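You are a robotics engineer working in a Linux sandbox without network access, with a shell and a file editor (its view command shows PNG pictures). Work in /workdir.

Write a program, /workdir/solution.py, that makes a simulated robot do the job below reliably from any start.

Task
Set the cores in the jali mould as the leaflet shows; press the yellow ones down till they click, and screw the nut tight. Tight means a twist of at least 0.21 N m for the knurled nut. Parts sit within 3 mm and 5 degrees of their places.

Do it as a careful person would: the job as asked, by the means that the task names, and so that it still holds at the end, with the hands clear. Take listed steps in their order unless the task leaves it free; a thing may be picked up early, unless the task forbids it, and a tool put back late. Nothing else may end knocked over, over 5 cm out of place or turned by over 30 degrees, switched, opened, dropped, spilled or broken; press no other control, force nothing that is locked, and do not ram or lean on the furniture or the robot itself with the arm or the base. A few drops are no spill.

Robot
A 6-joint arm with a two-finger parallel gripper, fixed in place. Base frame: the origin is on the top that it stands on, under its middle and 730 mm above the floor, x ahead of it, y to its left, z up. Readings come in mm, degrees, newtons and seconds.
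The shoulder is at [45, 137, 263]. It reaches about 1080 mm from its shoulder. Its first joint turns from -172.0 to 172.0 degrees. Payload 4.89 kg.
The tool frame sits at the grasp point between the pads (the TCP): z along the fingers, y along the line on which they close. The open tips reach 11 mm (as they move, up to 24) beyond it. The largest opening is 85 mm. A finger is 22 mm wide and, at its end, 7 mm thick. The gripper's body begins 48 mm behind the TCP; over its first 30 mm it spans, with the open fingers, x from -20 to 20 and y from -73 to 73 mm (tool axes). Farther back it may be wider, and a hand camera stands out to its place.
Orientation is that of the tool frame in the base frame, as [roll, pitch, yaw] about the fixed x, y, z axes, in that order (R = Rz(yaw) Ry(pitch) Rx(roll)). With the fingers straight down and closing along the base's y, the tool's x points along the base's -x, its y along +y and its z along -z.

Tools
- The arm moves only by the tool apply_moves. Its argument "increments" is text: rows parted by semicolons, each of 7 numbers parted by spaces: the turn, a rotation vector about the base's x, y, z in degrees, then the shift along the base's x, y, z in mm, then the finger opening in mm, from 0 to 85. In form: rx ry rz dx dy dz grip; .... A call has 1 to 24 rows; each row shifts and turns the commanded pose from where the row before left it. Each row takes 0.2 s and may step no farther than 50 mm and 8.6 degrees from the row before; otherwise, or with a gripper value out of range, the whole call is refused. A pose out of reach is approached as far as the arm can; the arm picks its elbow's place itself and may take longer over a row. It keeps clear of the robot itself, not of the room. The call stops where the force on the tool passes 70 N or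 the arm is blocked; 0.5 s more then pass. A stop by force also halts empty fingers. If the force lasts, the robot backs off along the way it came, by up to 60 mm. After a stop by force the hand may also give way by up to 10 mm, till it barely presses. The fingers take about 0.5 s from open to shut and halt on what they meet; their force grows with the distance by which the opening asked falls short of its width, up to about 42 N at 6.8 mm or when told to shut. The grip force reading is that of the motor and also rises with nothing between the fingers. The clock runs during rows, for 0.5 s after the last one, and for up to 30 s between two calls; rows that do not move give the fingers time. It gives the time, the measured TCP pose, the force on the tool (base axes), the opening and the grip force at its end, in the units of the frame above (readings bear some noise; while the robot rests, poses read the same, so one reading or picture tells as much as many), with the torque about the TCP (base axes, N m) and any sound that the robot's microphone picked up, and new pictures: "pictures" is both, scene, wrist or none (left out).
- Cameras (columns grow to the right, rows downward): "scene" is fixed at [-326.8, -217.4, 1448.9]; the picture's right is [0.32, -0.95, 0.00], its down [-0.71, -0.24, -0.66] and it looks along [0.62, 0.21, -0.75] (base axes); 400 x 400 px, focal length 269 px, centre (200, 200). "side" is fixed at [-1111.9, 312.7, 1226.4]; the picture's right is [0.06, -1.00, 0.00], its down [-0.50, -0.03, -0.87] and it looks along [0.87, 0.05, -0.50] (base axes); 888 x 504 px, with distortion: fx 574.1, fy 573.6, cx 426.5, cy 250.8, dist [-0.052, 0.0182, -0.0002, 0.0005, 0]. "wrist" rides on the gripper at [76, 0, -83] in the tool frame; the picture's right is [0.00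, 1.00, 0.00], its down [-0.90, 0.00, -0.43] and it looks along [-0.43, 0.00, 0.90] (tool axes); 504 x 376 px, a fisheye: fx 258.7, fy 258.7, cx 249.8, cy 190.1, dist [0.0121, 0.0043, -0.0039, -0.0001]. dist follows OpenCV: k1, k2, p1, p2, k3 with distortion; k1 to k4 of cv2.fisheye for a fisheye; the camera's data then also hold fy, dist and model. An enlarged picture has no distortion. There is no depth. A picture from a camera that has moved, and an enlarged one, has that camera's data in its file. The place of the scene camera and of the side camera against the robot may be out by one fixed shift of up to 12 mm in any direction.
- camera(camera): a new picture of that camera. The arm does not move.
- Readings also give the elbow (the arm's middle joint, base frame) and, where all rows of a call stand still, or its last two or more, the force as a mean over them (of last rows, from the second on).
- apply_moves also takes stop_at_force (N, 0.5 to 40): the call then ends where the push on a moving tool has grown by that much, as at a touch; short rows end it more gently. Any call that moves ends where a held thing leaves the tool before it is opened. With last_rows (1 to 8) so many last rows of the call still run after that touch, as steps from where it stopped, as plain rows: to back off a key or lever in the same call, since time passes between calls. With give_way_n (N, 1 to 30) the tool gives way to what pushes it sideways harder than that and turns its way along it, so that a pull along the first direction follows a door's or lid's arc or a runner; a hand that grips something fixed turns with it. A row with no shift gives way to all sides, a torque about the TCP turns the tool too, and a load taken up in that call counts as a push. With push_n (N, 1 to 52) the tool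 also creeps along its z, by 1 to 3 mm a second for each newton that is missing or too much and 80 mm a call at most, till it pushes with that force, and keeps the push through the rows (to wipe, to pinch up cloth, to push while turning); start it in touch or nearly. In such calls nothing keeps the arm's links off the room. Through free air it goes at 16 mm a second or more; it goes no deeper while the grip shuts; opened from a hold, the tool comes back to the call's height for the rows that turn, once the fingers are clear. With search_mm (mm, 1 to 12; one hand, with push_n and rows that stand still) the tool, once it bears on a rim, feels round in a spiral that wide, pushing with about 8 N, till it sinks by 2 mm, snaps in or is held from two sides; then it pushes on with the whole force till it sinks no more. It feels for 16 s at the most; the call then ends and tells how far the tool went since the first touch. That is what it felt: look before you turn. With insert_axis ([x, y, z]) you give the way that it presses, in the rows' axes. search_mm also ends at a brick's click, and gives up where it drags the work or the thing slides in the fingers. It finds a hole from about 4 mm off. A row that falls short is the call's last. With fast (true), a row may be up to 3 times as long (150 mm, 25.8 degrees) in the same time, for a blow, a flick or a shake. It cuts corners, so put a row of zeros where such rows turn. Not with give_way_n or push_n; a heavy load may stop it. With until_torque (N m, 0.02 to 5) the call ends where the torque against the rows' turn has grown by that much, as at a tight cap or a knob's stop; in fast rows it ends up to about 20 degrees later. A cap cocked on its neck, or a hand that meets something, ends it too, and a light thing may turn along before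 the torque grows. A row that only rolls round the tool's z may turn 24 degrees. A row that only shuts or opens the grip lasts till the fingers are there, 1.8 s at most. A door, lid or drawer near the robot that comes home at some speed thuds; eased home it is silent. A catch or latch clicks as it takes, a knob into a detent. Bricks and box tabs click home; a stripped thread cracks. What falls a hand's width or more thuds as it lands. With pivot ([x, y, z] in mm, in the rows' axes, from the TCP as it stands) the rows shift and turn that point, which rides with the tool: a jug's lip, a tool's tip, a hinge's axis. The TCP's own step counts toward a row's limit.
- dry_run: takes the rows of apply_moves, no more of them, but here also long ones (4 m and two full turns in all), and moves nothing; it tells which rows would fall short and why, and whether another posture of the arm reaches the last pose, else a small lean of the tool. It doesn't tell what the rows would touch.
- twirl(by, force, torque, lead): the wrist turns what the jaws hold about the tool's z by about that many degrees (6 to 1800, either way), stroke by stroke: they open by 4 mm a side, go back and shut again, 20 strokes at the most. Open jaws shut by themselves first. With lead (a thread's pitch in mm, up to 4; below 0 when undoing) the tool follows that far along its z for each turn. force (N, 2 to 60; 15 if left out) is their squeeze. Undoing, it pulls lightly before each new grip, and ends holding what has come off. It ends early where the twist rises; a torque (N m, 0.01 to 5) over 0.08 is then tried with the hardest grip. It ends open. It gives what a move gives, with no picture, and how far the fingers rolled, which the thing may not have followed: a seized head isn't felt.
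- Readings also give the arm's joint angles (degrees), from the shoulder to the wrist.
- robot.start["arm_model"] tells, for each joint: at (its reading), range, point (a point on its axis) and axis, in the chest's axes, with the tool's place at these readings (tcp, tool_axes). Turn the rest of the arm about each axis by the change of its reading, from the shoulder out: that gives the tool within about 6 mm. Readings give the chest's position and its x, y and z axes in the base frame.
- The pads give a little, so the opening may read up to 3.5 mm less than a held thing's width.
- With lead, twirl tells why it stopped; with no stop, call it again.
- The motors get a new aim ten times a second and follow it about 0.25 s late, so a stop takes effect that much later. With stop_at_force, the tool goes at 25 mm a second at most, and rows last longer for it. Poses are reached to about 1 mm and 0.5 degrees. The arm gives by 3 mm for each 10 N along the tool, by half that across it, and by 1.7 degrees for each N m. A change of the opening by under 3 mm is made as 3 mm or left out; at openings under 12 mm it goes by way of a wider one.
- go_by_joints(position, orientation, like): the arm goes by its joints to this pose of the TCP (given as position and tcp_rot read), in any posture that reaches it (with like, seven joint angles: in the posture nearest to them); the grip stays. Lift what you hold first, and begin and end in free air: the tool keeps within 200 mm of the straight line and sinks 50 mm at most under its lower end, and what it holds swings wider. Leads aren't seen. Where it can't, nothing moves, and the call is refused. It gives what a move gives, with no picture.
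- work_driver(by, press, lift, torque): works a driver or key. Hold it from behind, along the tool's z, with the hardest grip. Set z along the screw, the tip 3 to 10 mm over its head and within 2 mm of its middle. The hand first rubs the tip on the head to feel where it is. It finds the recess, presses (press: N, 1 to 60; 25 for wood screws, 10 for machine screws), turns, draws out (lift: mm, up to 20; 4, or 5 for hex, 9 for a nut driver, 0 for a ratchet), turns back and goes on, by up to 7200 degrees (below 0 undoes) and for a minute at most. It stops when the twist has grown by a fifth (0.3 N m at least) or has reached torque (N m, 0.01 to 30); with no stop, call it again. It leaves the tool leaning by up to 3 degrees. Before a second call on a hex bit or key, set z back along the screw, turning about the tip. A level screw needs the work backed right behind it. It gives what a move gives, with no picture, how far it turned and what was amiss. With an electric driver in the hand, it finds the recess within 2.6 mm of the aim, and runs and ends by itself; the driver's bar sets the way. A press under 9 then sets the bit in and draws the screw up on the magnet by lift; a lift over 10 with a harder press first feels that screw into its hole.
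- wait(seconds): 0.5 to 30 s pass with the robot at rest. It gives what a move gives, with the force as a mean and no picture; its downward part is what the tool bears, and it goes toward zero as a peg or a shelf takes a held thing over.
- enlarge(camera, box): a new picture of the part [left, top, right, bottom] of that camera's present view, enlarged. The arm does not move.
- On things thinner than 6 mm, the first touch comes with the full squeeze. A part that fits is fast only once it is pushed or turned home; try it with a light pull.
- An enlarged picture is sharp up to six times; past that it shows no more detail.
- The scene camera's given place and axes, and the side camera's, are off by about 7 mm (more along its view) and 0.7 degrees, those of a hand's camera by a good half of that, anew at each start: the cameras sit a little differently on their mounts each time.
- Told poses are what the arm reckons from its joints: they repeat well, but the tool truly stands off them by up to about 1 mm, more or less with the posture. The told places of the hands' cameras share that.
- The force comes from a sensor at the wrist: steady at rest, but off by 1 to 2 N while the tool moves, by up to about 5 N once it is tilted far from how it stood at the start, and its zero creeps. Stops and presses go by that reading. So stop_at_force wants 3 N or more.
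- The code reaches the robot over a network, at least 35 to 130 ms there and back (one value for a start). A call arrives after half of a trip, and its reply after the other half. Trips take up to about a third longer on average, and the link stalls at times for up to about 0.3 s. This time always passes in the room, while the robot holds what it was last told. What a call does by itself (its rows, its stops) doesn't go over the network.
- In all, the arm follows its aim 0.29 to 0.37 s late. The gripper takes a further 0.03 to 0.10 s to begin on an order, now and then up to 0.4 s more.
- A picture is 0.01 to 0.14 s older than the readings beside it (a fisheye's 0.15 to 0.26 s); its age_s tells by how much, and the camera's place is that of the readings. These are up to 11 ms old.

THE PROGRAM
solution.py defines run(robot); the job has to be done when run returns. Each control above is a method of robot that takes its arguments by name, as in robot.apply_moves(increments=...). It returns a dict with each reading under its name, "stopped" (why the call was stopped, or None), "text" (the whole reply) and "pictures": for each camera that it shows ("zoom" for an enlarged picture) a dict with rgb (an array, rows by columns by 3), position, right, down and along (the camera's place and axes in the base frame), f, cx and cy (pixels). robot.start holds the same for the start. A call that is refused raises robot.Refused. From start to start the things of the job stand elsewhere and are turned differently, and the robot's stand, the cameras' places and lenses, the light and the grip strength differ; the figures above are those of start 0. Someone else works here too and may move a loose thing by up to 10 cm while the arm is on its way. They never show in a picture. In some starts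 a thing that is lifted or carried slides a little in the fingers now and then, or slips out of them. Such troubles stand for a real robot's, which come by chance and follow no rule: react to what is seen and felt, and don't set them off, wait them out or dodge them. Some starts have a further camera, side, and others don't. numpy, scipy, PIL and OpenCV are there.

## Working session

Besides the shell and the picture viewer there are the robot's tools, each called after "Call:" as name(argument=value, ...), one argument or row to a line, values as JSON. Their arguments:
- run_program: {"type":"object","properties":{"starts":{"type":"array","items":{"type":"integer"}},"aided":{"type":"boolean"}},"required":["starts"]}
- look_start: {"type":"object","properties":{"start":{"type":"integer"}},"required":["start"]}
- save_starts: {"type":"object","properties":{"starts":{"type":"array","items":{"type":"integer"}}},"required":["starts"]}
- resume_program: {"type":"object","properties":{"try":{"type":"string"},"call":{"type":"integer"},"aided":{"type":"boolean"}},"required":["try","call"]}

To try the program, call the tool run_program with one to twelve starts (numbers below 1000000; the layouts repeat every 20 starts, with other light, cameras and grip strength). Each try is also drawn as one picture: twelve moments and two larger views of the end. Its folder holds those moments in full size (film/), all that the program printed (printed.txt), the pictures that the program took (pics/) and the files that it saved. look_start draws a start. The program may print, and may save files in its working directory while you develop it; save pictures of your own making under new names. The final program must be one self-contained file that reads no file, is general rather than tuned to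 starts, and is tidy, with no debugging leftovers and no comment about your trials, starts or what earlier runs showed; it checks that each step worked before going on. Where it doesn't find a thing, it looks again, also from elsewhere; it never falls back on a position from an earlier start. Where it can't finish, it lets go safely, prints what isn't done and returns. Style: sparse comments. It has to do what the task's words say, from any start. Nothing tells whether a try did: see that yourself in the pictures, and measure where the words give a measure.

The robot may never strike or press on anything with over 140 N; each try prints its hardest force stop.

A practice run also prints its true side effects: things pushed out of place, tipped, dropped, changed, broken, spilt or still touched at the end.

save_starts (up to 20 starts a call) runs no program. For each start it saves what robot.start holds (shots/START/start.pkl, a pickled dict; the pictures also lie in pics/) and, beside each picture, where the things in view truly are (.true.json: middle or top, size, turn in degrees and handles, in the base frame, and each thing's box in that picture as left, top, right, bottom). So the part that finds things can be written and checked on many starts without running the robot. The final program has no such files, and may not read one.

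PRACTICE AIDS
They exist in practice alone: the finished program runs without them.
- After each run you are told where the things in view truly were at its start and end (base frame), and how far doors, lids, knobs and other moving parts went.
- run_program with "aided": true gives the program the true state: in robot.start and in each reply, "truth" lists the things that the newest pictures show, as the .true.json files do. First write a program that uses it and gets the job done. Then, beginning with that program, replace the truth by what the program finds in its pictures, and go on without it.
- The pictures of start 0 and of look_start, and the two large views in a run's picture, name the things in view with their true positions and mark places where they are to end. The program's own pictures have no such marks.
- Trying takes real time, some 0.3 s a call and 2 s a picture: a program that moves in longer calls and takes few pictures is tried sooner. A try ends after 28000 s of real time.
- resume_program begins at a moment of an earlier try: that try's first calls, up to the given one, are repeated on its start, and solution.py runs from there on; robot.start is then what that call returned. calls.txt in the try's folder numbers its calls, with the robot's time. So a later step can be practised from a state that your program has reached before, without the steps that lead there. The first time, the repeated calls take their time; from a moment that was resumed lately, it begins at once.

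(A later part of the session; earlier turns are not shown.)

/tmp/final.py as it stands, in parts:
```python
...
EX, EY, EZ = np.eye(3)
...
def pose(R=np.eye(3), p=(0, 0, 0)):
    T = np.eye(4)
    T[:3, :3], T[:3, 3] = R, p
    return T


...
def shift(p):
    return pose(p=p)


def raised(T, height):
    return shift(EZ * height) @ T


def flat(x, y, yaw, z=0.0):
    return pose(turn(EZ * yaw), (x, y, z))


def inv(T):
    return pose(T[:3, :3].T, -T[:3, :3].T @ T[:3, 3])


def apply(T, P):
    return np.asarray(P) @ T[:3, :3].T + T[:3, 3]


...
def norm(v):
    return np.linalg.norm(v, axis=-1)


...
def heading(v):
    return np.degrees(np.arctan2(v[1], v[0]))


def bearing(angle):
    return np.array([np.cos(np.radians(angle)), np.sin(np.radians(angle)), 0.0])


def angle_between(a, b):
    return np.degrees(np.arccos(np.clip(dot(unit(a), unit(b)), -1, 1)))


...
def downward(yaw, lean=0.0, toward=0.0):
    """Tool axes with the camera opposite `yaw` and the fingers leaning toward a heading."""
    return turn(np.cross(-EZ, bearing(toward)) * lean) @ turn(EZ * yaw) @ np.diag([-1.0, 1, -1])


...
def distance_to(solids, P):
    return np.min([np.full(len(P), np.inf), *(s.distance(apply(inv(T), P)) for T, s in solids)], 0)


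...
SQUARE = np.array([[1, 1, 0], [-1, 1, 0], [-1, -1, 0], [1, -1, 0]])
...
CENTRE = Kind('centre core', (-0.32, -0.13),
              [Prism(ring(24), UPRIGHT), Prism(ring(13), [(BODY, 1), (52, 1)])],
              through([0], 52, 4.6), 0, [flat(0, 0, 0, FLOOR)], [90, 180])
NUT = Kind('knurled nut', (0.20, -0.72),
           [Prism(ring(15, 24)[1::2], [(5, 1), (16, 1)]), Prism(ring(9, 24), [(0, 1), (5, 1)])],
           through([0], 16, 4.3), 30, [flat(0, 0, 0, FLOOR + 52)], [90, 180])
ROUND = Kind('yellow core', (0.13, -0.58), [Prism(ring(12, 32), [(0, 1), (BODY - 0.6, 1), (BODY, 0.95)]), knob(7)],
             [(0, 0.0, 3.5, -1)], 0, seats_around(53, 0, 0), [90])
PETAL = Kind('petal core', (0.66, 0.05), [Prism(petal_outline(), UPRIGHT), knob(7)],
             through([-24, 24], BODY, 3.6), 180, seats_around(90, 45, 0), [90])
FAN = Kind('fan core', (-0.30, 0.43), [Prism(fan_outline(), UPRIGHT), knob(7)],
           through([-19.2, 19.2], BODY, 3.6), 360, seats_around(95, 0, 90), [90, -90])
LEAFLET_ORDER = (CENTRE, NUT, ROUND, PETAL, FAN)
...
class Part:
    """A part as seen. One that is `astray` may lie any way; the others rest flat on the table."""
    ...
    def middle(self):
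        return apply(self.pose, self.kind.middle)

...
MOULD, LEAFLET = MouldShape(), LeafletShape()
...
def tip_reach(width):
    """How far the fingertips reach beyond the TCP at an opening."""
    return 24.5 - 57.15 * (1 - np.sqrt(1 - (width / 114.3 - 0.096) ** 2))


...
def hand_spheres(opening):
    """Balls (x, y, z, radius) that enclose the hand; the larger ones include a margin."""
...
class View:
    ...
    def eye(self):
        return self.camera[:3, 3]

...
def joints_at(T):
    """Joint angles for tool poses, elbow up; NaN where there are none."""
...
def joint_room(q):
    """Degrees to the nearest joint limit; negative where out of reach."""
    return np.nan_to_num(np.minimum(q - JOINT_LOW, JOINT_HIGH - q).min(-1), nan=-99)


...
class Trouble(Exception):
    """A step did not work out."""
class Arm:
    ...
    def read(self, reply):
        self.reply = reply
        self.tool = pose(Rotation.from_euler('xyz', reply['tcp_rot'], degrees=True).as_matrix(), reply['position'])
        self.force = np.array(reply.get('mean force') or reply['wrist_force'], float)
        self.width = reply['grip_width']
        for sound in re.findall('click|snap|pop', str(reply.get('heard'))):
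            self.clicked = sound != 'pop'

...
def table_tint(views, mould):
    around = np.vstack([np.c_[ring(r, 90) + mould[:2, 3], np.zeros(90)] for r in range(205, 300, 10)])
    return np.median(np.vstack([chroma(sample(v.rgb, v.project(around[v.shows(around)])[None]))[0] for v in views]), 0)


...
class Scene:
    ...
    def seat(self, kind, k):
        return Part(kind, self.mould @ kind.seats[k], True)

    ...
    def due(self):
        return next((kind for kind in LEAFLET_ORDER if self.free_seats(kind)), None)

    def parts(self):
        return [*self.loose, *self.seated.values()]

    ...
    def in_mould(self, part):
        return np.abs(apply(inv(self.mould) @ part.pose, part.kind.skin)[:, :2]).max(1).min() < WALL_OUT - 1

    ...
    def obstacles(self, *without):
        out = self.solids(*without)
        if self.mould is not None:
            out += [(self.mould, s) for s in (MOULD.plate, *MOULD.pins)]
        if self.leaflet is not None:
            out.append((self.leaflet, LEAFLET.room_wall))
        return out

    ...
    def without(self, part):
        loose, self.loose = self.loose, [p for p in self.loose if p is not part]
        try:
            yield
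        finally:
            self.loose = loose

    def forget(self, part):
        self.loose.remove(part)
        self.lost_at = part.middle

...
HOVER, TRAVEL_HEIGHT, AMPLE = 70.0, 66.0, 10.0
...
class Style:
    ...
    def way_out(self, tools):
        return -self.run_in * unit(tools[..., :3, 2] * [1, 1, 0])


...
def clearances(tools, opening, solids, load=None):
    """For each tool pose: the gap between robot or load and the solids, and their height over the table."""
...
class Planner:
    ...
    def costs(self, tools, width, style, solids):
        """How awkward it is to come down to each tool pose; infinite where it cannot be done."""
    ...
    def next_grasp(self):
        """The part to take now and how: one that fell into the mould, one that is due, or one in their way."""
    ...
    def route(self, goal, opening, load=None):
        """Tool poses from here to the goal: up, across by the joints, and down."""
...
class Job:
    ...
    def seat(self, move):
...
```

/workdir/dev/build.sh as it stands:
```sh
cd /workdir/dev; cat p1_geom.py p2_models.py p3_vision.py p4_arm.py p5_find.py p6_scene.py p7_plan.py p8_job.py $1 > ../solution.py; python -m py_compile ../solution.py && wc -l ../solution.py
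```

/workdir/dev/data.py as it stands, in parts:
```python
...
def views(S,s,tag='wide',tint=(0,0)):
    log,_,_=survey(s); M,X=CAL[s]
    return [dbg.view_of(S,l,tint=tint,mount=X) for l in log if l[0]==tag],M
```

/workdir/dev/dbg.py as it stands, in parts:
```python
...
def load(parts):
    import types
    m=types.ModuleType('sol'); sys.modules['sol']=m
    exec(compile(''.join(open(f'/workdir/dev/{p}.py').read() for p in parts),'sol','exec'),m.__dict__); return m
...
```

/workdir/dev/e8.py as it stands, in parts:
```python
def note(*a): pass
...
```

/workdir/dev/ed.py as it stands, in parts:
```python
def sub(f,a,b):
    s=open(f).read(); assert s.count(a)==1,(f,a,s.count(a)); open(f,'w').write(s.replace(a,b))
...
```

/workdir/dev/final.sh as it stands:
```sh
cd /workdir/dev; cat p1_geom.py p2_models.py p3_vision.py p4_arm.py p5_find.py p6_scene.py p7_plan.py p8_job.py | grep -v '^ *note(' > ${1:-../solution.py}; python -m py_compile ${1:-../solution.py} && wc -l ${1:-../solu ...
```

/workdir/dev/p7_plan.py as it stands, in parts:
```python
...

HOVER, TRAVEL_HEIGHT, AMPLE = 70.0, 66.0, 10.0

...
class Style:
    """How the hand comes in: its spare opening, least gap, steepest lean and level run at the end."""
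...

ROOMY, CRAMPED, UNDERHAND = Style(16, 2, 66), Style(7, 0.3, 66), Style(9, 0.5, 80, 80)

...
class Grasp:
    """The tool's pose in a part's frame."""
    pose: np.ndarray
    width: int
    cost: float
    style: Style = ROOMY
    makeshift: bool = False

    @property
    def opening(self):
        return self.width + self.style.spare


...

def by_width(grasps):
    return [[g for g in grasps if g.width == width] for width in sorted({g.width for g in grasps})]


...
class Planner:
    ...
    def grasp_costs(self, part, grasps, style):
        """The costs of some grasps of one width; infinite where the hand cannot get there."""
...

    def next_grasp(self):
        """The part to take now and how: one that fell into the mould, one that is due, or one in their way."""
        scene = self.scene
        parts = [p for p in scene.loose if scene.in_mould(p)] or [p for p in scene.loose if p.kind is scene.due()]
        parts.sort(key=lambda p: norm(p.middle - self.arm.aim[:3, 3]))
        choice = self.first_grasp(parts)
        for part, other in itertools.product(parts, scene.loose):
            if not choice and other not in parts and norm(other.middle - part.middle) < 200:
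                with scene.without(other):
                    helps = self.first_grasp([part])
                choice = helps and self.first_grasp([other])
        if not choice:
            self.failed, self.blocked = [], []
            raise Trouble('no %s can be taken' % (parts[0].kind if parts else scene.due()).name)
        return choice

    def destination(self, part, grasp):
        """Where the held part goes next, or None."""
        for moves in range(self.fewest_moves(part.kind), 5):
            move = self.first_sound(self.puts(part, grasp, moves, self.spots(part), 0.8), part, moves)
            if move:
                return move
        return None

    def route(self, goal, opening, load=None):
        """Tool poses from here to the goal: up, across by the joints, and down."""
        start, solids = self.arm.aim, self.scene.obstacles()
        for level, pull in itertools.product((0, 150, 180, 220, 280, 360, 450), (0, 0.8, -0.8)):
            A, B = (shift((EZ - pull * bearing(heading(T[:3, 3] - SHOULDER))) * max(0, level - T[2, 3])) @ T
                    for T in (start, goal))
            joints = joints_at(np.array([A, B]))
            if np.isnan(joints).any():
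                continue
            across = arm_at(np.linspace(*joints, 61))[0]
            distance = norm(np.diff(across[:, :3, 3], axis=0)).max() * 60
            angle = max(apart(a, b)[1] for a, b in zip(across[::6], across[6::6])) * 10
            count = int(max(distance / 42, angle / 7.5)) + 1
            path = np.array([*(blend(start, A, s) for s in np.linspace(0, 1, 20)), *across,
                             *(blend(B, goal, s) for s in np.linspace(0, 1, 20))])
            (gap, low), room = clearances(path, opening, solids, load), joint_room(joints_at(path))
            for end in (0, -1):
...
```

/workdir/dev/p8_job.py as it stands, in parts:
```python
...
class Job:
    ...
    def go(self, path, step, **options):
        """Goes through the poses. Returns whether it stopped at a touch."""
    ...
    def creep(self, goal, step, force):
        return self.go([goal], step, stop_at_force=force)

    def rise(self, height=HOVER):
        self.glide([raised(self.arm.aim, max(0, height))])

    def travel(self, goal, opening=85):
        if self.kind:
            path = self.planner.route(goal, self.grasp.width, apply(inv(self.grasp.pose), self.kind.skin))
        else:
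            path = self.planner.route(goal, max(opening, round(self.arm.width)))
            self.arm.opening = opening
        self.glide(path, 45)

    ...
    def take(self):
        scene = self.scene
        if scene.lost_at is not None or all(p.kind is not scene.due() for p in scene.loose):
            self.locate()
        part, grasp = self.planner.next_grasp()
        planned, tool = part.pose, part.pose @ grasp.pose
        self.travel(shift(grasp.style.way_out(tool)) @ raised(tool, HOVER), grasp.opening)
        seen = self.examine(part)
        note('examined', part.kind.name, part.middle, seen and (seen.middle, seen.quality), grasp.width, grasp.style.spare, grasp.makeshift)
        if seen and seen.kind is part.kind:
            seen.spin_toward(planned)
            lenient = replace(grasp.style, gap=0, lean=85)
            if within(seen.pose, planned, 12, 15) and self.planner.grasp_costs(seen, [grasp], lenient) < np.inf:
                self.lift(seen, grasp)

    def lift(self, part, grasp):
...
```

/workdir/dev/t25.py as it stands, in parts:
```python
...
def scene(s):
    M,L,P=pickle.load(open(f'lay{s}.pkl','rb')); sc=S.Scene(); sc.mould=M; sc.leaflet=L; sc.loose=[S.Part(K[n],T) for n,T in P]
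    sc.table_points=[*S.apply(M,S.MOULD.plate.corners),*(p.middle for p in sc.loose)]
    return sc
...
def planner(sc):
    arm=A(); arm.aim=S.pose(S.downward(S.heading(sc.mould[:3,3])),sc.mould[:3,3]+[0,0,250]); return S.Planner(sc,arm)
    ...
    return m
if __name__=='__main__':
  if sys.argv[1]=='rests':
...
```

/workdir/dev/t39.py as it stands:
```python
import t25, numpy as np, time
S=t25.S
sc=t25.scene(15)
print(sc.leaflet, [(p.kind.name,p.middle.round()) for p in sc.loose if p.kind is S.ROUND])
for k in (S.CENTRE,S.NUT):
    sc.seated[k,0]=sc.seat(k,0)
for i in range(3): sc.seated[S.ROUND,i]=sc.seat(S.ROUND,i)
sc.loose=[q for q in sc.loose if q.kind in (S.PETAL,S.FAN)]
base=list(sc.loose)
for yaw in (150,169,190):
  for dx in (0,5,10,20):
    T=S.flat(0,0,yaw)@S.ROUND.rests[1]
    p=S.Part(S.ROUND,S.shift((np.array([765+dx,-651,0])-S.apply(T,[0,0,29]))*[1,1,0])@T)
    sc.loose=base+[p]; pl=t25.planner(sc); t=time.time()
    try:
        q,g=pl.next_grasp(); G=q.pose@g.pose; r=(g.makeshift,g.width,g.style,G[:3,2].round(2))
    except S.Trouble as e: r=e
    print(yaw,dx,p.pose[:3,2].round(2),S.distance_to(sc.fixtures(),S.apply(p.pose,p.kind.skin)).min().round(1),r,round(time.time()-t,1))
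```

```bash
cd /workdir/dev && cat >> t39.py <<'E'
T=S.flat(0,0,180)@S.ROUND.rests[1]
p=S.Part(S.ROUND,S.shift((np.array([768,-651,0])-S.apply(T,[0,0,29]))*[1,1,0])@T)
sc.loose=base+[p]; pl=t25.planner(sc)
for place,w,name in ((S.apply(p.pose,[0,0,49]),14,'knob'),(S.apply(p.pose,[0,0,30]),24,'body')):
  print(name,place)
  for lean in (15,25,35,45,55,65):
    row=[]
    for to in range(-180,60,15):
        tools=np.array([S.pose(S.downward(y,lean,to),place)@S.shift(-S.EZ*(S.tip_reach(w)-3)) for y in range(0,360,10)])
        c=pl.costs(tools,w,S.CRAMPED,sc.obstacles(p))
        reach=(S.joint_room(S.joints_at(tools))>0)&(S.joint_room(S.joints_at(S.raised(tools,70)))>0)
        ok=np.isfinite(c); sl=np.abs(S.angle_between(tools[:,:3,1],p.pose[:3,2])-90)
        row.append('%2d/%2d:%2s'%(ok.sum(),reach.sum(),'%d'%sl[ok].min() if ok.any() else '--'))
    print(lean,' '.join(row))
print(list(range(-180,60,15)))
E
sed -i 's/^for yaw in (150,169,190):/for yaw in ():/' t39.py; python t39.py
```

```text
[[  -1.      0.02   -0.    523.4 ]
 [  -0.02   -1.     -0.   -565.35]
 [  -0.     -0.      1.      0.  ]
 [   0.      0.      0.      1.  ]] [('yellow core', array([ 697., -284.,   12.])), ('yellow core', array([ 748., -211.,   12.])), ('yellow core', array([ 786., -564.,   12.])), ('yellow core', array([ 766., -401.,   12.]))]
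knob [ 768. -631.   12.]
15  0/ 0:--  0/ 0:--  0/ 0:--  0/ 0:--  0/ 0:--  0/ 0:--  2/34:72  0/33:--  0/33:--  0/33:--  0/33:--  0/33:--  0/34:--  0/34:--  0/ 0:--  0/ 0:--
25  0/ 0:--  0/ 0:--  0/ 0:--  0/ 0:--  0/ 0:-- 11/34:53  7/34:58  0/33:--  0/33:--  0/33:--  0/33:--  0/33:--  0/34:--  0/34:--  0/34:--  0/ 0:--
35  0/ 0:--  0/ 0:--  0/ 0:--  0/ 0:--  0/ 0:--  6/34:47  6/33:53  0/33:--  0/33:--  0/33:--  0/33:--  0/33:--  0/34:--  0/34:--  0/33:--  0/ 0:--
45  0/ 0:--  0/ 0:--  0/ 0:--  0/ 0:--  0/ 0:--  0/34:--  0/33:--  0/33:--  0/33:--  0/33:--  0/34:--  0/33:--  0/33:--  0/34:--  0/34:--  0/ 0:--
55  0/ 0:--  0/ 0:--  0/ 0:--  0/ 0:--  0/ 0:--  0/33:--  0/34:--  0/34:--  0/34:--  0/33:--  0/34:--  0/34:--  0/34:--  0/34:--  0/34:--  0/ 0:--
65  0/ 0:--  0/ 0:--  0/ 0:--  0/ 0:--  0/ 0:--  0/34:--  0/34:--  0/33:--  0/34:--  0/34:--  0/33:--  0/33:--  0/33:--  0/33:--  0/33:--  0/ 0:--
body [ 768. -650.   12.]
15  0/ 0:--  0/ 0:--  0/ 0:--  0/ 0:--  0/ 0:--  0/ 0:--  0/33:--  0/33:--  0/33:--  0/33:--  0/33:--  0/34:--  0/34:--  0/ 0:--  0/ 0:--  0/ 0:--
25  0/ 0:--  0/ 0:--  0/ 0:--  0/ 0:--  0/ 0:--  4/34:58  1/33:63  0/33:--  0/33:--  0/33:--  0/33:--  0/34:--  0/34:--  0/34:--  0/ 0:--  0/ 0:--
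35  0/ 0:--  0/ 0:--  0/ 0:--  0/ 0:--  0/ 0:--  0/34:--  0/33:--  0/33:--  0/33:--  0/33:--  0/33:--  0/33:--  0/34:--  0/34:--  0/ 0:--  0/ 0:--
45  0/ 0:--  0/ 0:--  0/ 0:--  0/ 0:--  0/ 0:--  0/33:--  0/34:--  0/34:--  0/33:--  0/33:--  0/33:--  0/33:--  0/33:--  0/34:--  0/ 0:--  0/ 0:--
55  0/ 0:--  0/ 0:--  0/ 0:--  0/ 0:--  0/ 0:--  0/34:--  0/34:--  0/34:--  0/34:--  0/33:--  0/34:--  0/34:--  0/34:--  0/34:--  0/ 0:--  0/ 0:--
65  0/ 0:--  0/ 0:--  0/ 0:--  0/ 0:--  0/ 0:--  0/ 0:--  0/34:--  0/33:--  0/34:--  0/33:--  0/34:--  0/33:--  0/33:--  0/34:--  0/ 0:--  0/ 0:--
[-180, -165, -150, -135, -120, -105, -90, -75, -60, -45, -30, -15, 0, 15, 30, 45]
```

```bash
cd /workdir/dev && cat > t40.py <<'E'
exec(open('t39.py').read().split('for place')[0])
place=S.apply(p.pose,[0,0,49])
print([(q.kind.name,q.middle.round()) for q in sc.loose if S.norm(q.middle-place)<300])
for lean in (25,35,45,55):
  for y in (90,270):
    T=S.pose(S.downward(y,lean,-90),place)@S.shift(-S.EZ*(S.tip_reach(14)-3))
    print(lean,y,S.joints_at(T).round(),end=' ')
    for h in (0,20,70):
      U=S.raised(T,h); balls=S.hand_spheres(21); P=S.apply(U,balls[:,:3])
      g=S.distance_to(sc.obstacles(p),P)-balls[:,3]
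      print(h,[float(v[0].round(1)) for v in S.clearances(U[None],21,sc.obstacles(p))],balls[g.argmin()].round(),g.min().round(1),end=' | ')
    print()
E
python t40.py; grep -n "hand_spheres\|body = " p*.py | head
```

```text
[[  -1.      0.02   -0.    523.4 ]
 [  -0.02   -1.     -0.   -565.35]
 [  -0.     -0.      1.      0.  ]
 [   0.      0.      0.      1.  ]] [('yellow core', array([ 697., -284.,   12.])), ('yellow core', array([ 748., -211.,   12.])), ('yellow core', array([ 786., -564.,   12.])), ('yellow core', array([ 766., -401.,   12.]))]
[('petal core', array([ 746., -463.,   23.])), ('yellow core', array([ 768., -657.,   12.]))]
25 90 [ -45.   75.   37.  131.  107. -138.] 0 [-19.9, 6.0] [ 10.  42. -41.  11.] -19.9 | 20 [-12.6, 26.0] [ 10.  35. -27.  11.] -12.6 | 70 [0.6, 76.0] [ 10.  35. -27.  11.] 0.6 | 
25 270 [-45.  75.  37. 131. 107.  42.] 0 [-19.9, 6.0] [-10. -42. -41.  11.] -19.9 | 20 [-12.6, 26.0] [-10. -35. -27.  11.] -12.6 | 70 [0.6, 76.0] [-10. -35. -27.  11.] 0.6 | 
35 90 [ -43.   75.   44.  144.  115. -139.] 0 [-15.5, 4.8] [ 10.  42. -41.  11.] -15.5 | 20 [-12.4, 24.8] [ 10.  35. -27.  11.] -12.4 | 70 [4.5, 74.8] [ 10.  18. -21.  11.] 4.5 | 
35 270 [-43.  75.  44. 144. 115.  41.] 0 [-15.5, 4.8] [-10. -42. -41.  11.] -15.5 | 20 [-12.4, 24.8] [-10. -35. -27.  11.] -12.4 | 70 [4.5, 74.8] [-10. -18. -21.  11.] 4.5 | 
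45 90 [ -41.   77.   46.  157.  122. -141.] 0 [-12.3, 3.7] [ 10.  35. -27.  11.] -12.3 | 20 [-12.3, 23.7] [ 10.  35. -27.  11.] -12.3 | 70 [4.7, 73.7] [ 10.  18. -21.  11.] 4.7 | 
45 270 [-41.  77.  46. 157. 122.  39.] 0 [-21.3, 3.7] [  81.    0. -100.   30.] -21.3 | 20 [-12.3, 23.7] [-10. -35. -27.  11.] -12.3 | 70 [4.7, 73.7] [-10. -18. -21.  11.] 4.7 | 
55 90 [ -40.   81.   45.  169.  129. -145.] 0 [-17.0, 2.8] [ 10.  35. -27.  11.] -12.1 | 20 [-11.0, 22.8] [ 10.  35. -27.  11.] -11.0 | 70 [7.7, 72.8] [ 10.  18. -21.  11.] 7.7 | 
55 270 [-40.  81.  45. 169. 129.  35.] 0 [-23.9, -14.7] [  81.    0. -100.   30.] -23.9 | 20 [-23.9, 5.3] [  81.    0. -100.   30.] -23.9 | 70 [6.2, 55.3] [  81.    0. -100.   30.] 6.2 | 
p2_models.py:221:def hand_spheres(opening):
p2_models.py:230:    body = [(0, 0, -125, 44), (0, 0, -160, 44), (50, 0, -115, 24), (*CAMERA_HOUSING[:3], 30)]
p7_plan.py:126:    balls = np.r_[hand_spheres(grasps[0].width), hand_spheres(grasps[0].opening)]
p7_plan.py:134:    balls = hand_spheres(opening)
```

```bash
cd /workdir/dev && nproc && cat > t41.py <<'E'
import t25, sys, time, numpy as np, pickle
from collections import Counter
from multiprocessing import Pool
S,K=t25.S,t25.K
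def case(n):
    rng=np.random.default_rng(n); lay=n%20; sc=t25.scene(lay)
    p=sc.loose[rng.integers(len(sc.loose))]
    for k in S.LEAFLET_ORDER[:S.LEAFLET_ORDER.index(p.kind)]:
        for i in range(len(k.seats)): sc.seated[k,i]=sc.seat(k,i)
        sc.loose=[q for q in sc.loose if q.kind is not k]
    sc.loose=[q for q in sc.loose if q.kind is not p.kind]
    slip=n//20%2==0
    for _ in range(100):
        d=S.bearing(rng.uniform(0,360))*(rng.uniform(0,100) if slip else rng.uniform(50,100))
        R=p.kind.rests[rng.integers(len(p.kind.rests))] if slip else S.shift(-p.pose[:3,3]*[1,1,0])@p.pose
        T=S.flat(0,0,rng.uniform(0,360) if slip else rng.uniform(-45,45))@R
        q=S.Part(p.kind,S.shift((p.middle+d-S.apply(T,p.kind.middle))*[1,1,0])@T)
        if S.distance_to(sc.obstacles(),S.apply(q.pose,q.kind.skin)).min()>1 and not sc.in_mould(q): break
    sc.loose.append(q); return sc,q,slip,lay
def one(n):
    sc,p,slip,lay=case(n); pl=t25.planner(sc)
    gap=S.distance_to(sc.obstacles(p),S.apply(p.pose,p.kind.skin)).min()
    if gap>70 and S.norm((p.middle-S.SHOULDER)[:2])<850 and S.norm((p.middle-S.SHOULDER)[:2])>380: return n,slip,'easy',''
    try:
        q,g=pl.next_grasp(); r='pinch' if g.makeshift else 'ok'
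        G=q.pose@g.pose; pl.route(S.shift(g.style.way_out(G))@S.raised(G,70),g.opening)
        return n,slip,r,''
    except S.Trouble as e:
        return n,slip,'FAIL',' '.join(map(str,(n,'lay',lay,'slip' if slip else 'move',p.kind.name,p.middle.round(),p.pose[:3,2].round(1),'reach',S.norm((p.middle-S.SHOULDER)[:2]).round(),'leaf',S.apply(S.inv(sc.leaflet),p.middle)[:2].round(),'gap',gap.round(),e)))
if __name__=='__main__':
    tot=Counter(); bad=[]
    with Pool() as pool:
        for n,slip,r,msg in pool.imap_unordered(one,eval(sys.argv[1]),4):
            tot['slip' if slip else 'move',r]+=1
            if msg: print(msg,flush=True); bad.append(n)
    print(sorted(tot.items()),sorted(bad))
E
export OMP_NUM_THREADS=1 OPENBLAS_NUM_THREADS=1; time timeout 570 python t41.py 'range(1600)'
```

```text
2
417 lay 17 slip fan core [ 102. -138.   16.] [-0.6 -0.8  0. ] reach 144.0 leaf [ 300. -394.] gap 25.0 no fan core can be taken
550 lay 10 move yellow core [ 981. -642.   12.] [-0.9 -0.3  0. ] reach 1123.0 leaf [-422.   72.] gap 110.0 no yellow core can be taken
573 lay 13 slip petal core [1062. -458.   23.] [0. 0. 1.] reach 1101.0 leaf [-460. -111.] gap 210.0 no petal core can be taken
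729 lay 9 slip petal core [ 876. -684.   21.] [ 0.5 -0.9  0. ] reach 1065.0 leaf [-548. -213.] gap 335.0 no petal core can be taken
934 lay 14 slip petal core [1021. -517.   23.] [0. 0. 1.] reach 1091.0 leaf [-457.   54.] gap 121.0 no petal core can be taken
1164 lay 4 slip fan core [  36. -336.   16.] [-0.9  0.3  0. ] reach 337.0 leaf [ 532. -179.] gap 83.0 no clear way for the arm
1510 lay 10 move yellow core [ 925. -670.   12.] [-1.  -0.2  0. ] reach 1094.0 leaf [-366.  100.] gap 84.0 no yellow core can be taken
1597 lay 17 move centre core [   5. -202.   21.] [ 0. -0.  1.] reach 209.0 leaf [ 394. -328.] gap 17.0 no centre core can be taken
[(('move', 'FAIL'), 3), (('move', 'easy'), 190), (('move', 'ok'), 604), (('move', 'pinch'), 3), (('slip', 'FAIL'), 5), (('slip', 'easy'), 158), (('slip', 'ok'), 629), (('slip', 'pinch'), 8)] [417, 550, 573, 729, 934, 1164, 1510, 1597]
real	4m5.115s
user	7m57.356s
sys	0m3.653s
```

```bash
cd /workdir/dev && cat d_log.py && cat ed.py && cp -r /workdir/dev /workdir/dev_v1 && PYTHONPATH=. python - <<'E'
from ed import *
sub('p7_plan.py','''        if not choice:
            self.failed, self.blocked = [], []
            raise Trouble('no %s can be taken' % (parts[0].kind if parts else scene.due()).name)
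        return choice
''','''        if not choice:
            self.failed, self.blocked = [], []
        return choice

    def pull(self, part):
        """Where shut fingertips can press on a part, and the shift that draws it toward a free place."""
        solids, P, axis = self.scene.obstacles(part), apply(part.pose, part.kind.skin), part.pose[:3, 2]
        rolls = part.kind.period <= 30 and abs(axis[2]) < 0.5
        ways = np.array([PULL * bearing(heading(axis) + a) for a in range(0, 360, 180 if rolls else 30)])
        spots = np.reshape([spot for _, spot in self.spots(part)], (-1, 3))
        gains = [norm(spots - part.middle).min(initial=999) - norm(spots - part.middle - w).min(initial=999) for w in ways]
        tops = P[P[:, 2] > P[:, 2].max() - 0.5]
        tips = SQUARE * [11, 7, 0] + EZ * tip_reach(0)
        leans = [(0, 0), *itertools.product((15, 25, 35, 50, 65), range(0, 360, 15))]
        axes = [downward(yaw, *lean) for yaw in range(0, 360, 15) for lean in leans]
        tools = np.array([pose(R, top - R @ np.average(tips, 0, np.exp(-(tips @ R[2] - tips[0] @ R[2]) / 2)))
                          for R in axes for top in tops[np.argsort(norm(tops - tops.mean(0)))[::len(tops) // 4 + 1]]])
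        shut = replace(CRAMPED, spare=0)
        costs = self.costs(tools, 0, shut, solids) + norm(tools[:, :3, 3] - part.middle)
        tools, costs = tools[costs < np.inf], costs[costs < np.inf]
        costs[clearances(raised(tools, 3), 0, part.solids)[0] < 0] = np.inf
        for k in np.argsort(gains)[::-1]:
            swept = np.vstack([P + s * ways[k] for s in (0.3, 0.6, 1)])
            if gains[k] > 0 and distance_to(solids, swept).min() > 0:
                total = costs + sum(self.costs(shift(s * ways[k]) @ tools, 0, shut, solids) for s in (0.5, 1))
                if total.min(initial=np.inf) < np.inf:
                    return tools[total.argmin()], ways[k]
        raise Trouble('the %s lies where the fingers cannot get at it' % part.kind.name)
''')
sub('p7_plan.py','HOVER, TRAVEL_HEIGHT, AMPLE = 70.0, 66.0, 10.0','HOVER, TRAVEL_HEIGHT, AMPLE, PULL = 70.0, 66.0, 10.0, 40.0')
E
cat > t42.py <<'E'
exec(open('t39.py').read().split('for place')[0])
for yaw,x in ((180,768),(169,770),(190,765),(190,775)):
    T=S.flat(0,0,yaw)@S.ROUND.rests[1]
    p=S.Part(S.ROUND,S.shift((np.array([x,-651,0])-S.apply(T,[0,0,29]))*[1,1,0])@T)
    sc.loose=base+[p]; pl=t25.planner(sc); t=time.time()
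    try:
        tool,way=pl.pull(p); print(tool.round(2),way,time.time()-t)
    except S.Trouble as e: print(e)
E
python t42.py
```

```text
# ---- practice only
import pickle, time, traceback
np.set_printoptions(precision=2, suppress=True, linewidth=200)
_job, _views, _lines = [], [], []
def note(*a):
    def f(x):
        if isinstance(x, (float, np.floating)): return '%.2f' % x
        if isinstance(x, tuple): return '(' + ' '.join(map(f, x)) + ')'
        return str(x)
    _lines.append('%6.1f v%d ' % (_job[0].arm.reply['t'], len(_views)) + ' '.join(map(f, a)))
_view = Eye.view
def _logged(self, picture):
    v = _view(self, picture); j = _job[0]; sc = j.scene
    _views.append(dict(jpg=cv2.imencode('.png', v.rgb.astype(np.uint8))[1] if False else None, name=picture.get('file'), f=v.f, centre=v.centre, tool=v.tool, mount=self.mount, width=self.arm.width,
        fisheye=v.fisheye, tint=self.table_tint.copy(), mould=sc.mould, leaflet=sc.leaflet, loose=[(p.kind.name, p.pose, p.quality, p.blur, p.astray) for p in sc.loose],
        seated=[(k.name, i) for k, i in sc.seated], held=j.kind and j.grasp.pose is not None and (j.kind.name, j.grasp.pose), t=self.arm.reply['t']))
    return v
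Eye.view = _logged
_read = Arm.read
def _lread(self, reply):
    _read(self, reply)
    if _job and hasattr(_job[0], 'arm') and (reply.get('heard') or (reply.get('stopped') and TOUCH not in reply['stopped'])):
        note('  REPLY', reply.get('heard'), '|', reply.get('stopped'), '|', self.tool[:3, 3], self.width)
Arm.read = _lread
_init = Job.__init__
def _jinit(self, robot): _job.append(self); _init(self, robot)
Job.__init__ = _jinit
_run = run
def run(robot):
    t0 = time.process_time()
    try:
        _run(robot)
    except Exception:
        _lines.append(traceback.format_exc()); print(traceback.format_exc()[-600:])
    finally:
        open('notes.txt', 'w').write('\n'.join(_lines) + '\n'); pickle.dump(_views, open('views.pkl', 'wb'))
        print('seated', len(_job[0].scene.seated), 't', _job[0].arm.reply['t'], 'cpu', round(time.process_time() - t0), 'troubles', sum('TROUBLE' in l for l in _lines))
def sub(f,a,b):
    s=open(f).read(); assert s.count(a)==1,(f,a,s.count(a)); open(f,'w').write(s.replace(a,b))
def between(f,a,b,new):
    s=open(f).read(); assert s.count(a)==1,(f,a,s.count(a)); i=s.index(a); j=s.index(b,i) if b else len(s); open(f,'w').write(s[:i]+new+s[j:])
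[[  -1.      0.02   -0.    523.4 ]
 [  -0.02   -1.     -0.   -565.35]
 [  -0.     -0.      1.      0.  ]
 [   0.      0.      0.      1.  ]] [('yellow core', array([ 697., -284.,   12.])), ('yellow core', array([ 748., -211.,   12.])), ('yellow core', array([ 786., -564.,   12.])), ('yellow core', array([ 766., -401.,   12.]))]
[[  -0.99   -0.02   -0.11  763.74]
 [   0.02    0.91   -0.41 -636.26]
 [   0.11   -0.41   -0.91   49.04]
 [   0.      0.      0.      1.  ]] [ 0. 40.  0.] 1.15147066116333
[[  -0.17   -0.97   -0.2   773.81]
 [  -0.62    0.26   -0.74 -629.46]
 [   0.77   -0.     -0.64   47.89]
 [   0.      0.      0.      1.  ]] [ 7.63 39.27  0.  ] 1.0608088970184326
[[  -0.99   -0.02   -0.11  761.99]
 [   0.02    0.91   -0.41 -647.09]
 [   0.11   -0.41   -0.91   49.16]
 [   0.      0.      0.      1.  ]] [-6.95 39.39  0.  ] 1.156019687652588
[[  -0.17   -0.97   -0.2   775.02]
 [  -0.62    0.26   -0.74 -629.85]
 [   0.77   -0.     -0.64   47.89]
 [   0.      0.      0.      1.  ]] [-6.95 39.39  0.  ] 1.0551557540893555
```

```bash
cd /workdir/dev && cp ../dev_v1/p7_plan.py p7_plan.py && PYTHONPATH=. python - <<'E'
from ed import *
f='p7_plan.py'
sub(f,'HOVER, TRAVEL_HEIGHT, AMPLE = 70.0, 66.0, 10.0','HOVER, TRAVEL_HEIGHT, AMPLE, PULL = 70.0, 66.0, 10.0, 40.0')
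sub(f,'ROOMY, CRAMPED, UNDERHAND = Style(16, 2, 66), Style(7, 0.3, 66), Style(9, 0.5, 80, 80)',
      'ROOMY, CRAMPED, UNDERHAND, SHUT = Style(16, 2, 66), Style(7, 0.3, 66), Style(9, 0.5, 80, 80), Style(0, 0.5, 66)')
sub(f,'''    """The tool's pose in a part's frame."""
''','''    """The tool's pose in a part's frame. With a `pull`, the part is not lifted but drawn along the table."""
''')
sub(f,'''    makeshift: bool = False
''','''    makeshift: bool = False
    pull: np.ndarray = None
''')
sub(f,'''def by_width(grasps):''','''def presses(part):
    """Poses of the shut fingertips just above the top of a part."""
    P, back = apply(part.pose, part.kind.skin), inv(part.pose)
    tops = P[P[:, 2] > P[:, 2].max() - 0.5]
    tops = tops[np.argsort(norm(tops - tops.mean(0)))[::len(tops) // 4 + 1]]
    corners = SQUARE * [11, 7, 0] + EZ * tip_reach(0)
    leans = [(0, 0), *itertools.product((15, 25, 35, 50, 65), range(0, 360, 15))]
    out = []
    for yaw, lean in itertools.product(range(0, 360, 15), leans):
        R = downward(yaw, *lean)
        lowest = np.average(corners @ R.T, 0, np.exp(-corners @ R[2] / 2))
        out += [Grasp(back @ pose(R, top - lowest + 5 * EZ), 0, norm(top - part.middle), SHUT) for top in tops]
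    return out


def by_width(grasps):''')
sub(f,'''    def next_grasp(self):''','''    def pull(self, part):
        """The part and how to draw it toward a free place, or None. A round one is drawn along its axis."""
        grasps, axis = presses(part), part.pose[:3, 2]
        grasps = list(itertools.compress(grasps, self.grasp_costs(part, grasps, SHUT) < np.inf))
        rolls = part.kind not in (PETAL, FAN) and abs(axis[2]) < 0.5
        ways = [PULL * bearing(heading(axis) + a) for a in range(0, 360, 180 if rolls else 30)]
        spots = np.reshape([spot for _, spot in self.spots(part)], (-1, 3))
        with self.scene.without(part):
            for way in sorted(ways, key=lambda w: norm(spots - part.middle - w).min(initial=999)):
                stages = [replace(part, pose=shift(s * way) @ part.pose) for s in (0.25, 0.5, 0.75, 1)]
                swept = np.vstack([apply(p.pose, part.kind.skin) for p in stages])
                if grasps and distance_to(self.scene.obstacles(), swept).min() > 0:
                    costs = sum(self.grasp_costs(p, grasps, SHUT) for p in stages)
                    if costs.min() < np.inf:
                        return part, replace(grasps[costs.argmin()], pull=way)
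        return None

    def next_grasp(self):''')
sub(f,'''        if not choice:
            self.failed, self.blocked = [], []
''','''        choice = choice or next(filter(None, map(self.pull, parts)), None)
        if not choice:
            self.failed, self.blocked = [], []
            for part in parts:
                scene.forget(part)
''')
f='p8_job.py'
sub(f,'''                self.lift(seen, grasp)
''','''                (self.lift if grasp.pull is None else self.draw_out)(seen, grasp)

    def draw_out(self, part, grasp):
        """Presses lightly on a part that cannot be grasped where it lies and draws it along the table."""
        arm, tool = self.arm, part.pose @ grasp.pose
        self.scene.forget(part)
        if self.creep(raised(tool, 2), 5, 6) or not self.creep(raised(tool, -10), 1, 3):
            self.planner.failed.append(tool)
            raise Trouble('the fingers did not come down on the %s' % part.kind.name)
        self.go([], 1, settle=2)
        note('pressing', arm.force, arm.tool[:3, 3] - tool[:3, 3])
        self.creep(shift(grasp.pull) @ arm.aim, 4, 12)
        note('drawn', arm.force, arm.tool[:3, 3] - tool[:3, 3])
        self.rise()
''')
E
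cat > t42.py <<'E'
exec(open('t39.py').read().split('for place')[0])
for yaw,x in ((180,768),(169,770),(190,765),(190,775)):
    T=S.flat(0,0,yaw)@S.ROUND.rests[1]
    p=S.Part(S.ROUND,S.shift((np.array([x,-651,0])-S.apply(T,[0,0,29]))*[1,1,0])@T)
    sc.loose=base+[p]; pl=t25.planner(sc); t=time.time()
    try:
        q,g=pl.next_grasp(); print((q.pose@g.pose).round(2),g.pull,time.time()-t)
    except S.Trouble as e: print(e)
E
python t42.py; OMP_NUM_THREADS=1 python t41.py '[417, 550, 573, 729, 934, 1164, 1510, 1597]'
```

```text
[[  -1.      0.02   -0.    523.4 ]
 [  -0.02   -1.     -0.   -565.35]
 [  -0.     -0.      1.      0.  ]
 [   0.      0.      0.      1.  ]] [('yellow core', array([ 697., -284.,   12.])), ('yellow core', array([ 748., -211.,   12.])), ('yellow core', array([ 786., -564.,   12.])), ('yellow core', array([ 766., -401.,   12.]))]
[[  -0.99   -0.02   -0.11  764.91]
 [   0.02    0.91   -0.41 -647.1 ]
 [   0.11   -0.41   -0.91   54.16]
 [   0.      0.      0.      1.  ]] [ 0. 40.  0.] 5.302978992462158
[[  -0.17   -0.97   -0.2   773.81]
 [  -0.62    0.26   -0.74 -629.46]
 [   0.77   -0.     -0.64   52.89]
 [   0.      0.      0.      1.  ]] [ 7.63 39.27  0.  ] 5.206893682479858
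[[  -0.99   -0.02   -0.11  763.02]
 [   0.02    0.91   -0.41 -652.91]
 [   0.11   -0.41   -0.91   54.16]
 [   0.      0.      0.      1.  ]] [-6.95 39.39  0.  ] 5.0242321491241455
[[  -0.17   -0.97   -0.2   778.05]
 [  -0.62    0.26   -0.74 -640.32]
 [   0.77   -0.     -0.64   53.  ]
 [   0.      0.      0.      1.  ]] [-6.95 39.39  0.  ] 5.310774326324463
417 lay 17 slip fan core [ 102. -138.   16.] [-0.6 -0.8  0. ] reach 144.0 leaf [ 300. -394.] gap 25.0 no fan core can be taken
550 lay 10 move yellow core [ 981. -642.   12.] [-0.9 -0.3  0. ] reach 1123.0 leaf [-422.   72.] gap 110.0 no yellow core can be taken
573 lay 13 slip petal core [1062. -458.   23.] [0. 0. 1.] reach 1101.0 leaf [-460. -111.] gap 210.0 no petal core can be taken
934 lay 14 slip petal core [1021. -517.   23.] [0. 0. 1.] reach 1091.0 leaf [-457.   54.] gap 121.0 no petal core can be taken
1164 lay 4 slip fan core [  36. -336.   16.] [-0.9  0.3  0. ] reach 337.0 leaf [ 532. -179.] gap 83.0 no clear way for the arm
1510 lay 10 move yellow core [ 925. -670.   12.] [-1.  -0.2  0. ] reach 1094.0 leaf [-366.  100.] gap 84.0 no yellow core can be taken
1597 lay 17 move centre core [   5. -202.   21.] [ 0. -0.  1.] reach 209.0 leaf [ 394. -328.] gap 17.0 no centre core can be taken
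[(('move', 'FAIL'), 3), (('slip', 'FAIL'), 4), (('slip', 'ok'), 1)] [417, 550, 573, 934, 1164, 1510, 1597]
```

```bash
cd /workdir/dev && PYTHONPATH=. python - <<'E'
from ed import *
f='p8_job.py'
sub(f,'''        self.travel(shift(grasp.style.way_out(tool)) @ raised(tool, HOVER), grasp.opening)
''','''        try:
            self.travel(shift(grasp.style.way_out(tool)) @ raised(tool, HOVER), grasp.opening)
        except Trouble:
            self.planner.failed.append(tool)
            raise
''')
E
sh build.sh d_log.py
```

```text
2147 ../solution.py
```

Call:
run_program(
  starts=[55],
  aided=true,
)

```text
start 55: the program ran to its end; ended at 986 s after 557 calls; force stops 0; side effects: none; picture: runs/028_start55/film.png
truly, at the start (base frame, mm): petal core middle [938.0, -176.0, 29.0], turned -15.0 degrees; petal core middle [933.0, -352.0, 29.0], turned -29.0 degrees; petal core middle [649.0, -110.0, 29.0], turned -161.0 degrees; petal core middle [745.0, -464.0, 29.0], turned 5.0 degrees; fan core middle [101.0, -342.0, 29.0], turned 162.0 degrees; fan core middle [441.0, -128.0, 29.0], turned -77.0 degrees; fan core middle [305.0, -257.0, 29.0], turned 133.0 degrees; fan core middle [100.0, -459.0, 29.0], turned -88.0 degrees; centre core middle [265.0, -391.0, 26.0], turned -108.0 degrees; small round core middle [692.0, -285.0, 12.0], turned -179.0 degrees; small round core middle [772.0, -403.0, 12.0], turned -11.0 degrees; small round core middle [744.0, -207.0, 12.0], turned 127.0 degrees; small round core middle [789.0, -560.0, 12.0], turned 53.0 degrees; knurled nut middle [470.0, -520.0, 8.0], turned -90.0 degrees; leaflet middle [524.0, -662.0, 133.0], turned -179.0 degrees; jali mould middle [500.0, -340.0, 37.0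], turned -180.0 degrees
truly, at the end (base frame, mm): petal core middle [436.0, -276.0, 33.0], turned -45.0 degrees; petal core middle [436.0, -403.0, 33.0], turned -134.0 degrees; petal core middle [563.0, -276.0, 33.0], turned -135.0 degrees; petal core middle [563.0, -403.0, 33.0], turned -45.0 degrees; fan core middle [593.0, -340.0, 33.0], turned 90.0 degrees; fan core middle [407.0, -339.0, 33.0], turned -89.0 degrees; fan core middle [500.0, -246.0, 33.0], turned -180.0 degrees; fan core middle [500.0, -432.0, 33.0], turned 0.0 degrees; centre core middle [500.0, -339.0, 30.0], turned -63.0 degrees; small round core middle [553.0, -339.0, 33.0], turned -23.0 degrees; small round core middle [500.0, -392.0, 33.0], turned -129.0 degrees; small round core middle [500.0, -286.0, 33.0], turned -119.0 degrees; small round core middle [447.0, -339.0, 33.0], turned -157.0 degrees; knurled nut middle [500.0, -339.0, 64.0], turned -94.0 degrees; jali mould middle [500.0, -339.0, 37.0], turned 180.0 degrees; leaflet middle [524.0, -662.0, 133.0], turned -179.0 degrees
seated 14 t 985.6 cpu 50 troubles 1
```

```bash
cd /workdir/runs/028_start55 && grep -n -B4 -A22 "TROUBLE" notes.txt | cut -c1-200
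```

```text
37- 282.5 v35 tighten [0.34 0.51 0.36 0.36] 28.40
38- 290.0 v37 examined yellow core [ 696.94 -285.49   12.  ] ([ 697.36 -285.39   12.  ] 0.99) 24 16 False
39- 295.6 v38 there 0.00 (0.38 0.00) 0.00
40- 297.2 v38 gripped 0.00 24 [-0.07 -0.01 -0.33] [ 0.89  0.79 -1.24]
41: 298.5 v38 TROUBLE Trouble('the fingers did not close on the yellow core') [ 686.9 -285.6   29.9] 38.10
42- 309.7 v39 examined yellow core [ 697.36 -285.39   12.  ] None 24 16 False
43- 321.4 v42 examined yellow core [ 682.66 -338.44   12.  ] ([ 682.91 -338.25   12.  ] 0.98) 24 16 False
44- 327.0 v43 there 0.00 (0.00 0.00) 1.64
45- 328.5 v43 gripped 24.00 24 [-0.33 -0.18  0.27] [ 0.93  1.04 -0.34]
46- 328.5 v44 shut 0.00 [ 0.79 -0.51  0.  ] [ 0.    0.43 -0.  ]
47- 336.8 v45 grip yellow core 0.97 False [-0.   -0.22 -0.18] [ 0.3 -0.   0. ]
48- 344.8 v46 stood 0.08 [-0.84 -1.91 -0.29]
49- 352.0 v48 examined yellow core [ 720.35 -320.1    23.2 ] ([ 720.47 -319.92   23.2 ] 0.99) 14 16 False
50- 357.9 v49 there 0.98 (1.00 1.00) 0.40
51- 359.4 v49 gripped 14.00 14 [-0.37  0.52  0.02] [ 1.08 -0.46 -0.57]
52- 359.4 v50 shut 0.89 [-0.15 -0.2   0.  ] [0. 0. 0.]
53- 364.1 v51 grip yellow core 1.00 False [-0.   -0.08  0.14] [-0.2   0.12 -0.  ]
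54- 364.1 v52 mouldcheck 0.95 1356.64 (0.99 0.04)
55- 368.6 v53 grip yellow core 0.96 False [ 0.   -0.13  0.15] [-0.13  0.08  0.  ]
56- 374.0 v53 insert True 1.69 [-0.56  0.29] [0.41 0.52 0.43]
57- 375.9 v53   REPLY snap | None | [ 553.  -339.8   70.5] 14.00
58- 375.9 v53 press [-3.14  3.81 15.56] -1.40 True
59- 385.8 v55 examined yellow core [ 748.34 -212.38   12.  ] ([ 748.23 -212.28   12.  ] 1.00) 14 16 False
60- 391.2 v56 there 1.00 (1.00 1.00) 0.57
61- 392.7 v56 gripped 14.00 14 [-0.12  0.   -0.03] [ 0.38 -0.02 -1.33]
62- 392.7 v57 shut 0.99 [0.91 0.12 0.  ] [-0.    0.64 -0.  ]
63- 401.1 v58 grip yellow core 0.96 False [ 0.    0.08 -0.02] [ 1.19  0.   -0.  ]
```

```bash
cd /workdir/dev && python - <<'E'
import pickle, numpy as np
m=pickle.load(open('/workdir/runs/028_start55/views.pkl','rb'))[36]
loose=[(l[0],l[1].tolist()) for l in m['loose'] if 'yellow' not in l[0]]
open('d_res55.py','w').write('''
_init2 = Job.__init__
def _r(self, robot):
    _init2(self, robot); sc = self.scene; K = {k.name: k for k in LEAFLET_ORDER}
    sc.mould, sc.leaflet, self.eye.mount = np.array(%r), np.array(%r), np.array(%r)
    self.eye.table_tint[:] = %r
    sc.loose = [Part(K[n], np.array(T), False, 0.9, 1.5) for n, T in %r]
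    sc.table_points = [*apply(sc.mould, MOULD.plate.corners), *(p.middle for p in sc.loose)]
    sc.seated = {(CENTRE, 0): sc.seat(CENTRE, 0), (NUT, 0): sc.seat(NUT, 0)}
    for k in range(4):
        if sc.seat(ROUND, k).middle[0] > 470: sc.seated[ROUND, k] = sc.seat(ROUND, k)
    self.tight = True; sc.lost_at = np.array([789., -560, 12])
Job.__init__ = _r
_step = Job.step
def _s(self):
    if self.scene.due() is not ROUND: self.inspected = True
    else: _step(self)
Job.step = _s
'''%(m['mould'].tolist(),m['leaflet'].tolist(),m['mount'].tolist(),m['tint'].tolist(),loose))
E
sh build.sh "d_log.py d_res55.py"
```

```text
2165 ../solution.py
```

Call:
resume_program(
  try="027_start55",
  call=248,
  aided=true,
)

```text
start 55: the program ran to its end; ended at 663 s after 66 calls; force stops 0; side effects: none; picture: runs/029_start55/film.png
truly, at the start (base frame, mm): petal core middle [938.0, -176.0, 29.0], turned -15.0 degrees; petal core middle [933.0, -352.0, 29.0], turned -29.0 degrees; petal core middle [649.0, -110.0, 29.0], turned -161.0 degrees; petal core middle [745.0, -464.0, 29.0], turned 5.0 degrees; fan core middle [101.0, -342.0, 29.0], turned 162.0 degrees; fan core middle [441.0, -128.0, 29.0], turned -77.0 degrees; fan core middle [305.0, -257.0, 29.0], turned 133.0 degrees; fan core middle [100.0, -459.0, 29.0], turned -88.0 degrees; centre core middle [265.0, -391.0, 26.0], turned -108.0 degrees; small round core middle [692.0, -285.0, 12.0], turned -179.0 degrees; small round core middle [772.0, -403.0, 12.0], turned -11.0 degrees; small round core middle [744.0, -207.0, 12.0], turned 127.0 degrees; small round core middle [789.0, -560.0, 12.0], turned 53.0 degrees; knurled nut middle [470.0, -520.0, 8.0], turned -90.0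 degrees; leaflet middle [524.0, -662.0, 133.0], turned -179.0 degrees; jali mould middle [500.0, -340.0, 37.0], turned -180.0 degrees
truly, at the end (base frame, mm): petal core middle [938.0, -176.0, 29.0], turned -15.0 degrees; petal core middle [933.0, -352.0, 29.0], turned -29.0 degrees; petal core middle [649.0, -110.0, 29.0], turned -161.0 degrees; petal core middle [745.0, -464.0, 29.0], turned 5.0 degrees; fan core middle [101.0, -342.0, 29.0], turned 162.0 degrees; fan core middle [441.0, -128.0, 29.0], turned -77.0 degrees; fan core middle [305.0, -257.0, 29.0], turned 133.0 degrees; fan core middle [100.0, -459.0, 29.0], turned -88.0 degrees; centre core middle [499.0, -339.0, 30.0], turned -63.0 degrees; small round core middle [500.0, -392.0, 33.0], turned -130.0 degrees; small round core middle [500.0, -286.0, 33.0], turned -119.0 degrees; small round core middle [447.0, -339.0, 33.0], turned 77.0 degrees; knurled nut middle [500.0, -339.0, 64.0], turned -94.0 degrees; jali mould middle [500.0, -339.0, 37.0], turned 180.0 degrees; leaflet middle [524.0, -662.0, 133.0], turned -179.0 degrees
seated 6 t 662.6 cpu 20 troubles 1
```

```bash
cd /workdir/runs/029_start55 && cat notes.txt | cut -c1-200; ls pics | head -40 | tr '\n' ' '
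```

```text
 532.2 v1 TROUBLE Trouble('no clear way for the arm') [ 706.7 -496.6  245.2] 85.30
 552.0 v3 examined yellow core [ 763.3  -657.28   12.  ] ([ 763.3  -657.28   12.  ] 0.87) 0 0 False
 560.3 v3 pressing [-0.21 -1.   -0.55] [ 0.19  0.4  -6.46]
 563.2 v3 drawn [-0.2 -0.5 -1. ] [ 8.09 39.6  -6.56]
 573.6 v6 study [ 763.3  -657.28   30.  ] 150 2
 573.6 v6 studied [('yellow core', array([ 765.5, -657.5,   13.1]), array([0.17, 0.99, 0.03]), 0.92)]
 582.9 v8 there 0.97 (0.89 0.96) 1.77
 582.9 v8 examined yellow core [ 765.55 -657.53   13.13] ([ 766.56 -658.22   12.  ] 0.98) 14 7 False
 588.3 v9 there 0.96 (1.00 1.00) 0.14
 589.8 v9 gripped 13.50 14 [-0.4   0.22 -0.44] [-0.24 -1.29 -0.97]
 589.8 v10 shut 0.95 [ 0.03 -0.35  0.  ] [0.17 0.38 0.  ]
 597.6 v11 grip yellow core 0.99 False [ 0.   -0.04 -0.37] [-0.81  0.22 -0.  ]
 605.6 v12 stood -0.54 [2.13 2.04 0.63]
 612.0 v14 examined yellow core [ 720.71 -360.44   23.2 ] ([ 720.47 -360.46   23.2 ] 0.98) 14 16 False
 617.7 v15 there 0.86 (1.00 1.00) 0.18
 619.2 v15 gripped 14.00 14 [0.23 0.36 0.12] [ 1.92 -0.06 -0.56]
 619.2 v16 shut 0.81 [-0.12  0.06  0.  ] [0. 0. 0.]
 625.7 v17 grip yellow core 0.94 False [ 0.   -0.21  0.31] [-0.29  0.    0.  ]
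 625.7 v18 mouldcheck 0.96 1180.34 (1.03 0.01)
 630.5 v19 grip yellow core 0.97 False [-0.   -0.26  0.28] [-0.08  0.    0.  ]
 635.2 v20 grip yellow core 0.87 False [-0.    0.1   0.52] [-0.62  0.01 -0.  ]
 635.2 v20 insert True 6.53 [-0.42  0.02] [ 1.25  1.04 -1.33]
 635.2 v21 mouldcheck 0.93 947.61 (0.93 0.03)
 655.5 v21 insert True 0.73 [-1.13  1.18] [ 3.86  0.35 -0.66]
 657.5 v21   REPLY snap | None | [ 446.1 -339.1   69.8] 14.00
 657.5 v21 press [ 2.35  3.21 14.95] -1.30 True
278_wrist.json 278_wrist.png 280_wrist.json 280_wrist.png 285_wrist.json 285_wrist.png 286_zoom.json 286_zoom.png 293_wrist.json 293_wrist.png 296_zoom.json 296_zoom.png 298_zoom.json 298_zoom.png 301_wrist.json 301_wrist.png 302_zoom.json 302_zoom.png 306_zoom.json 306_zoom.png 308_zoom.json 308_zoom.png 311_zoom.json 311_zoom.png 312_wrist.json 312_wrist.png 321_wrist.json 321_wrist.png 322_zoom.json 322_zoom.png 326_zoom.json 326_zoom.png 328_zoom.json 328_zoom.png 331_zoom.json 331_zoom.png 332_wrist.json 332_wrist.png 336_zoom.json 336_zoom.png 
```

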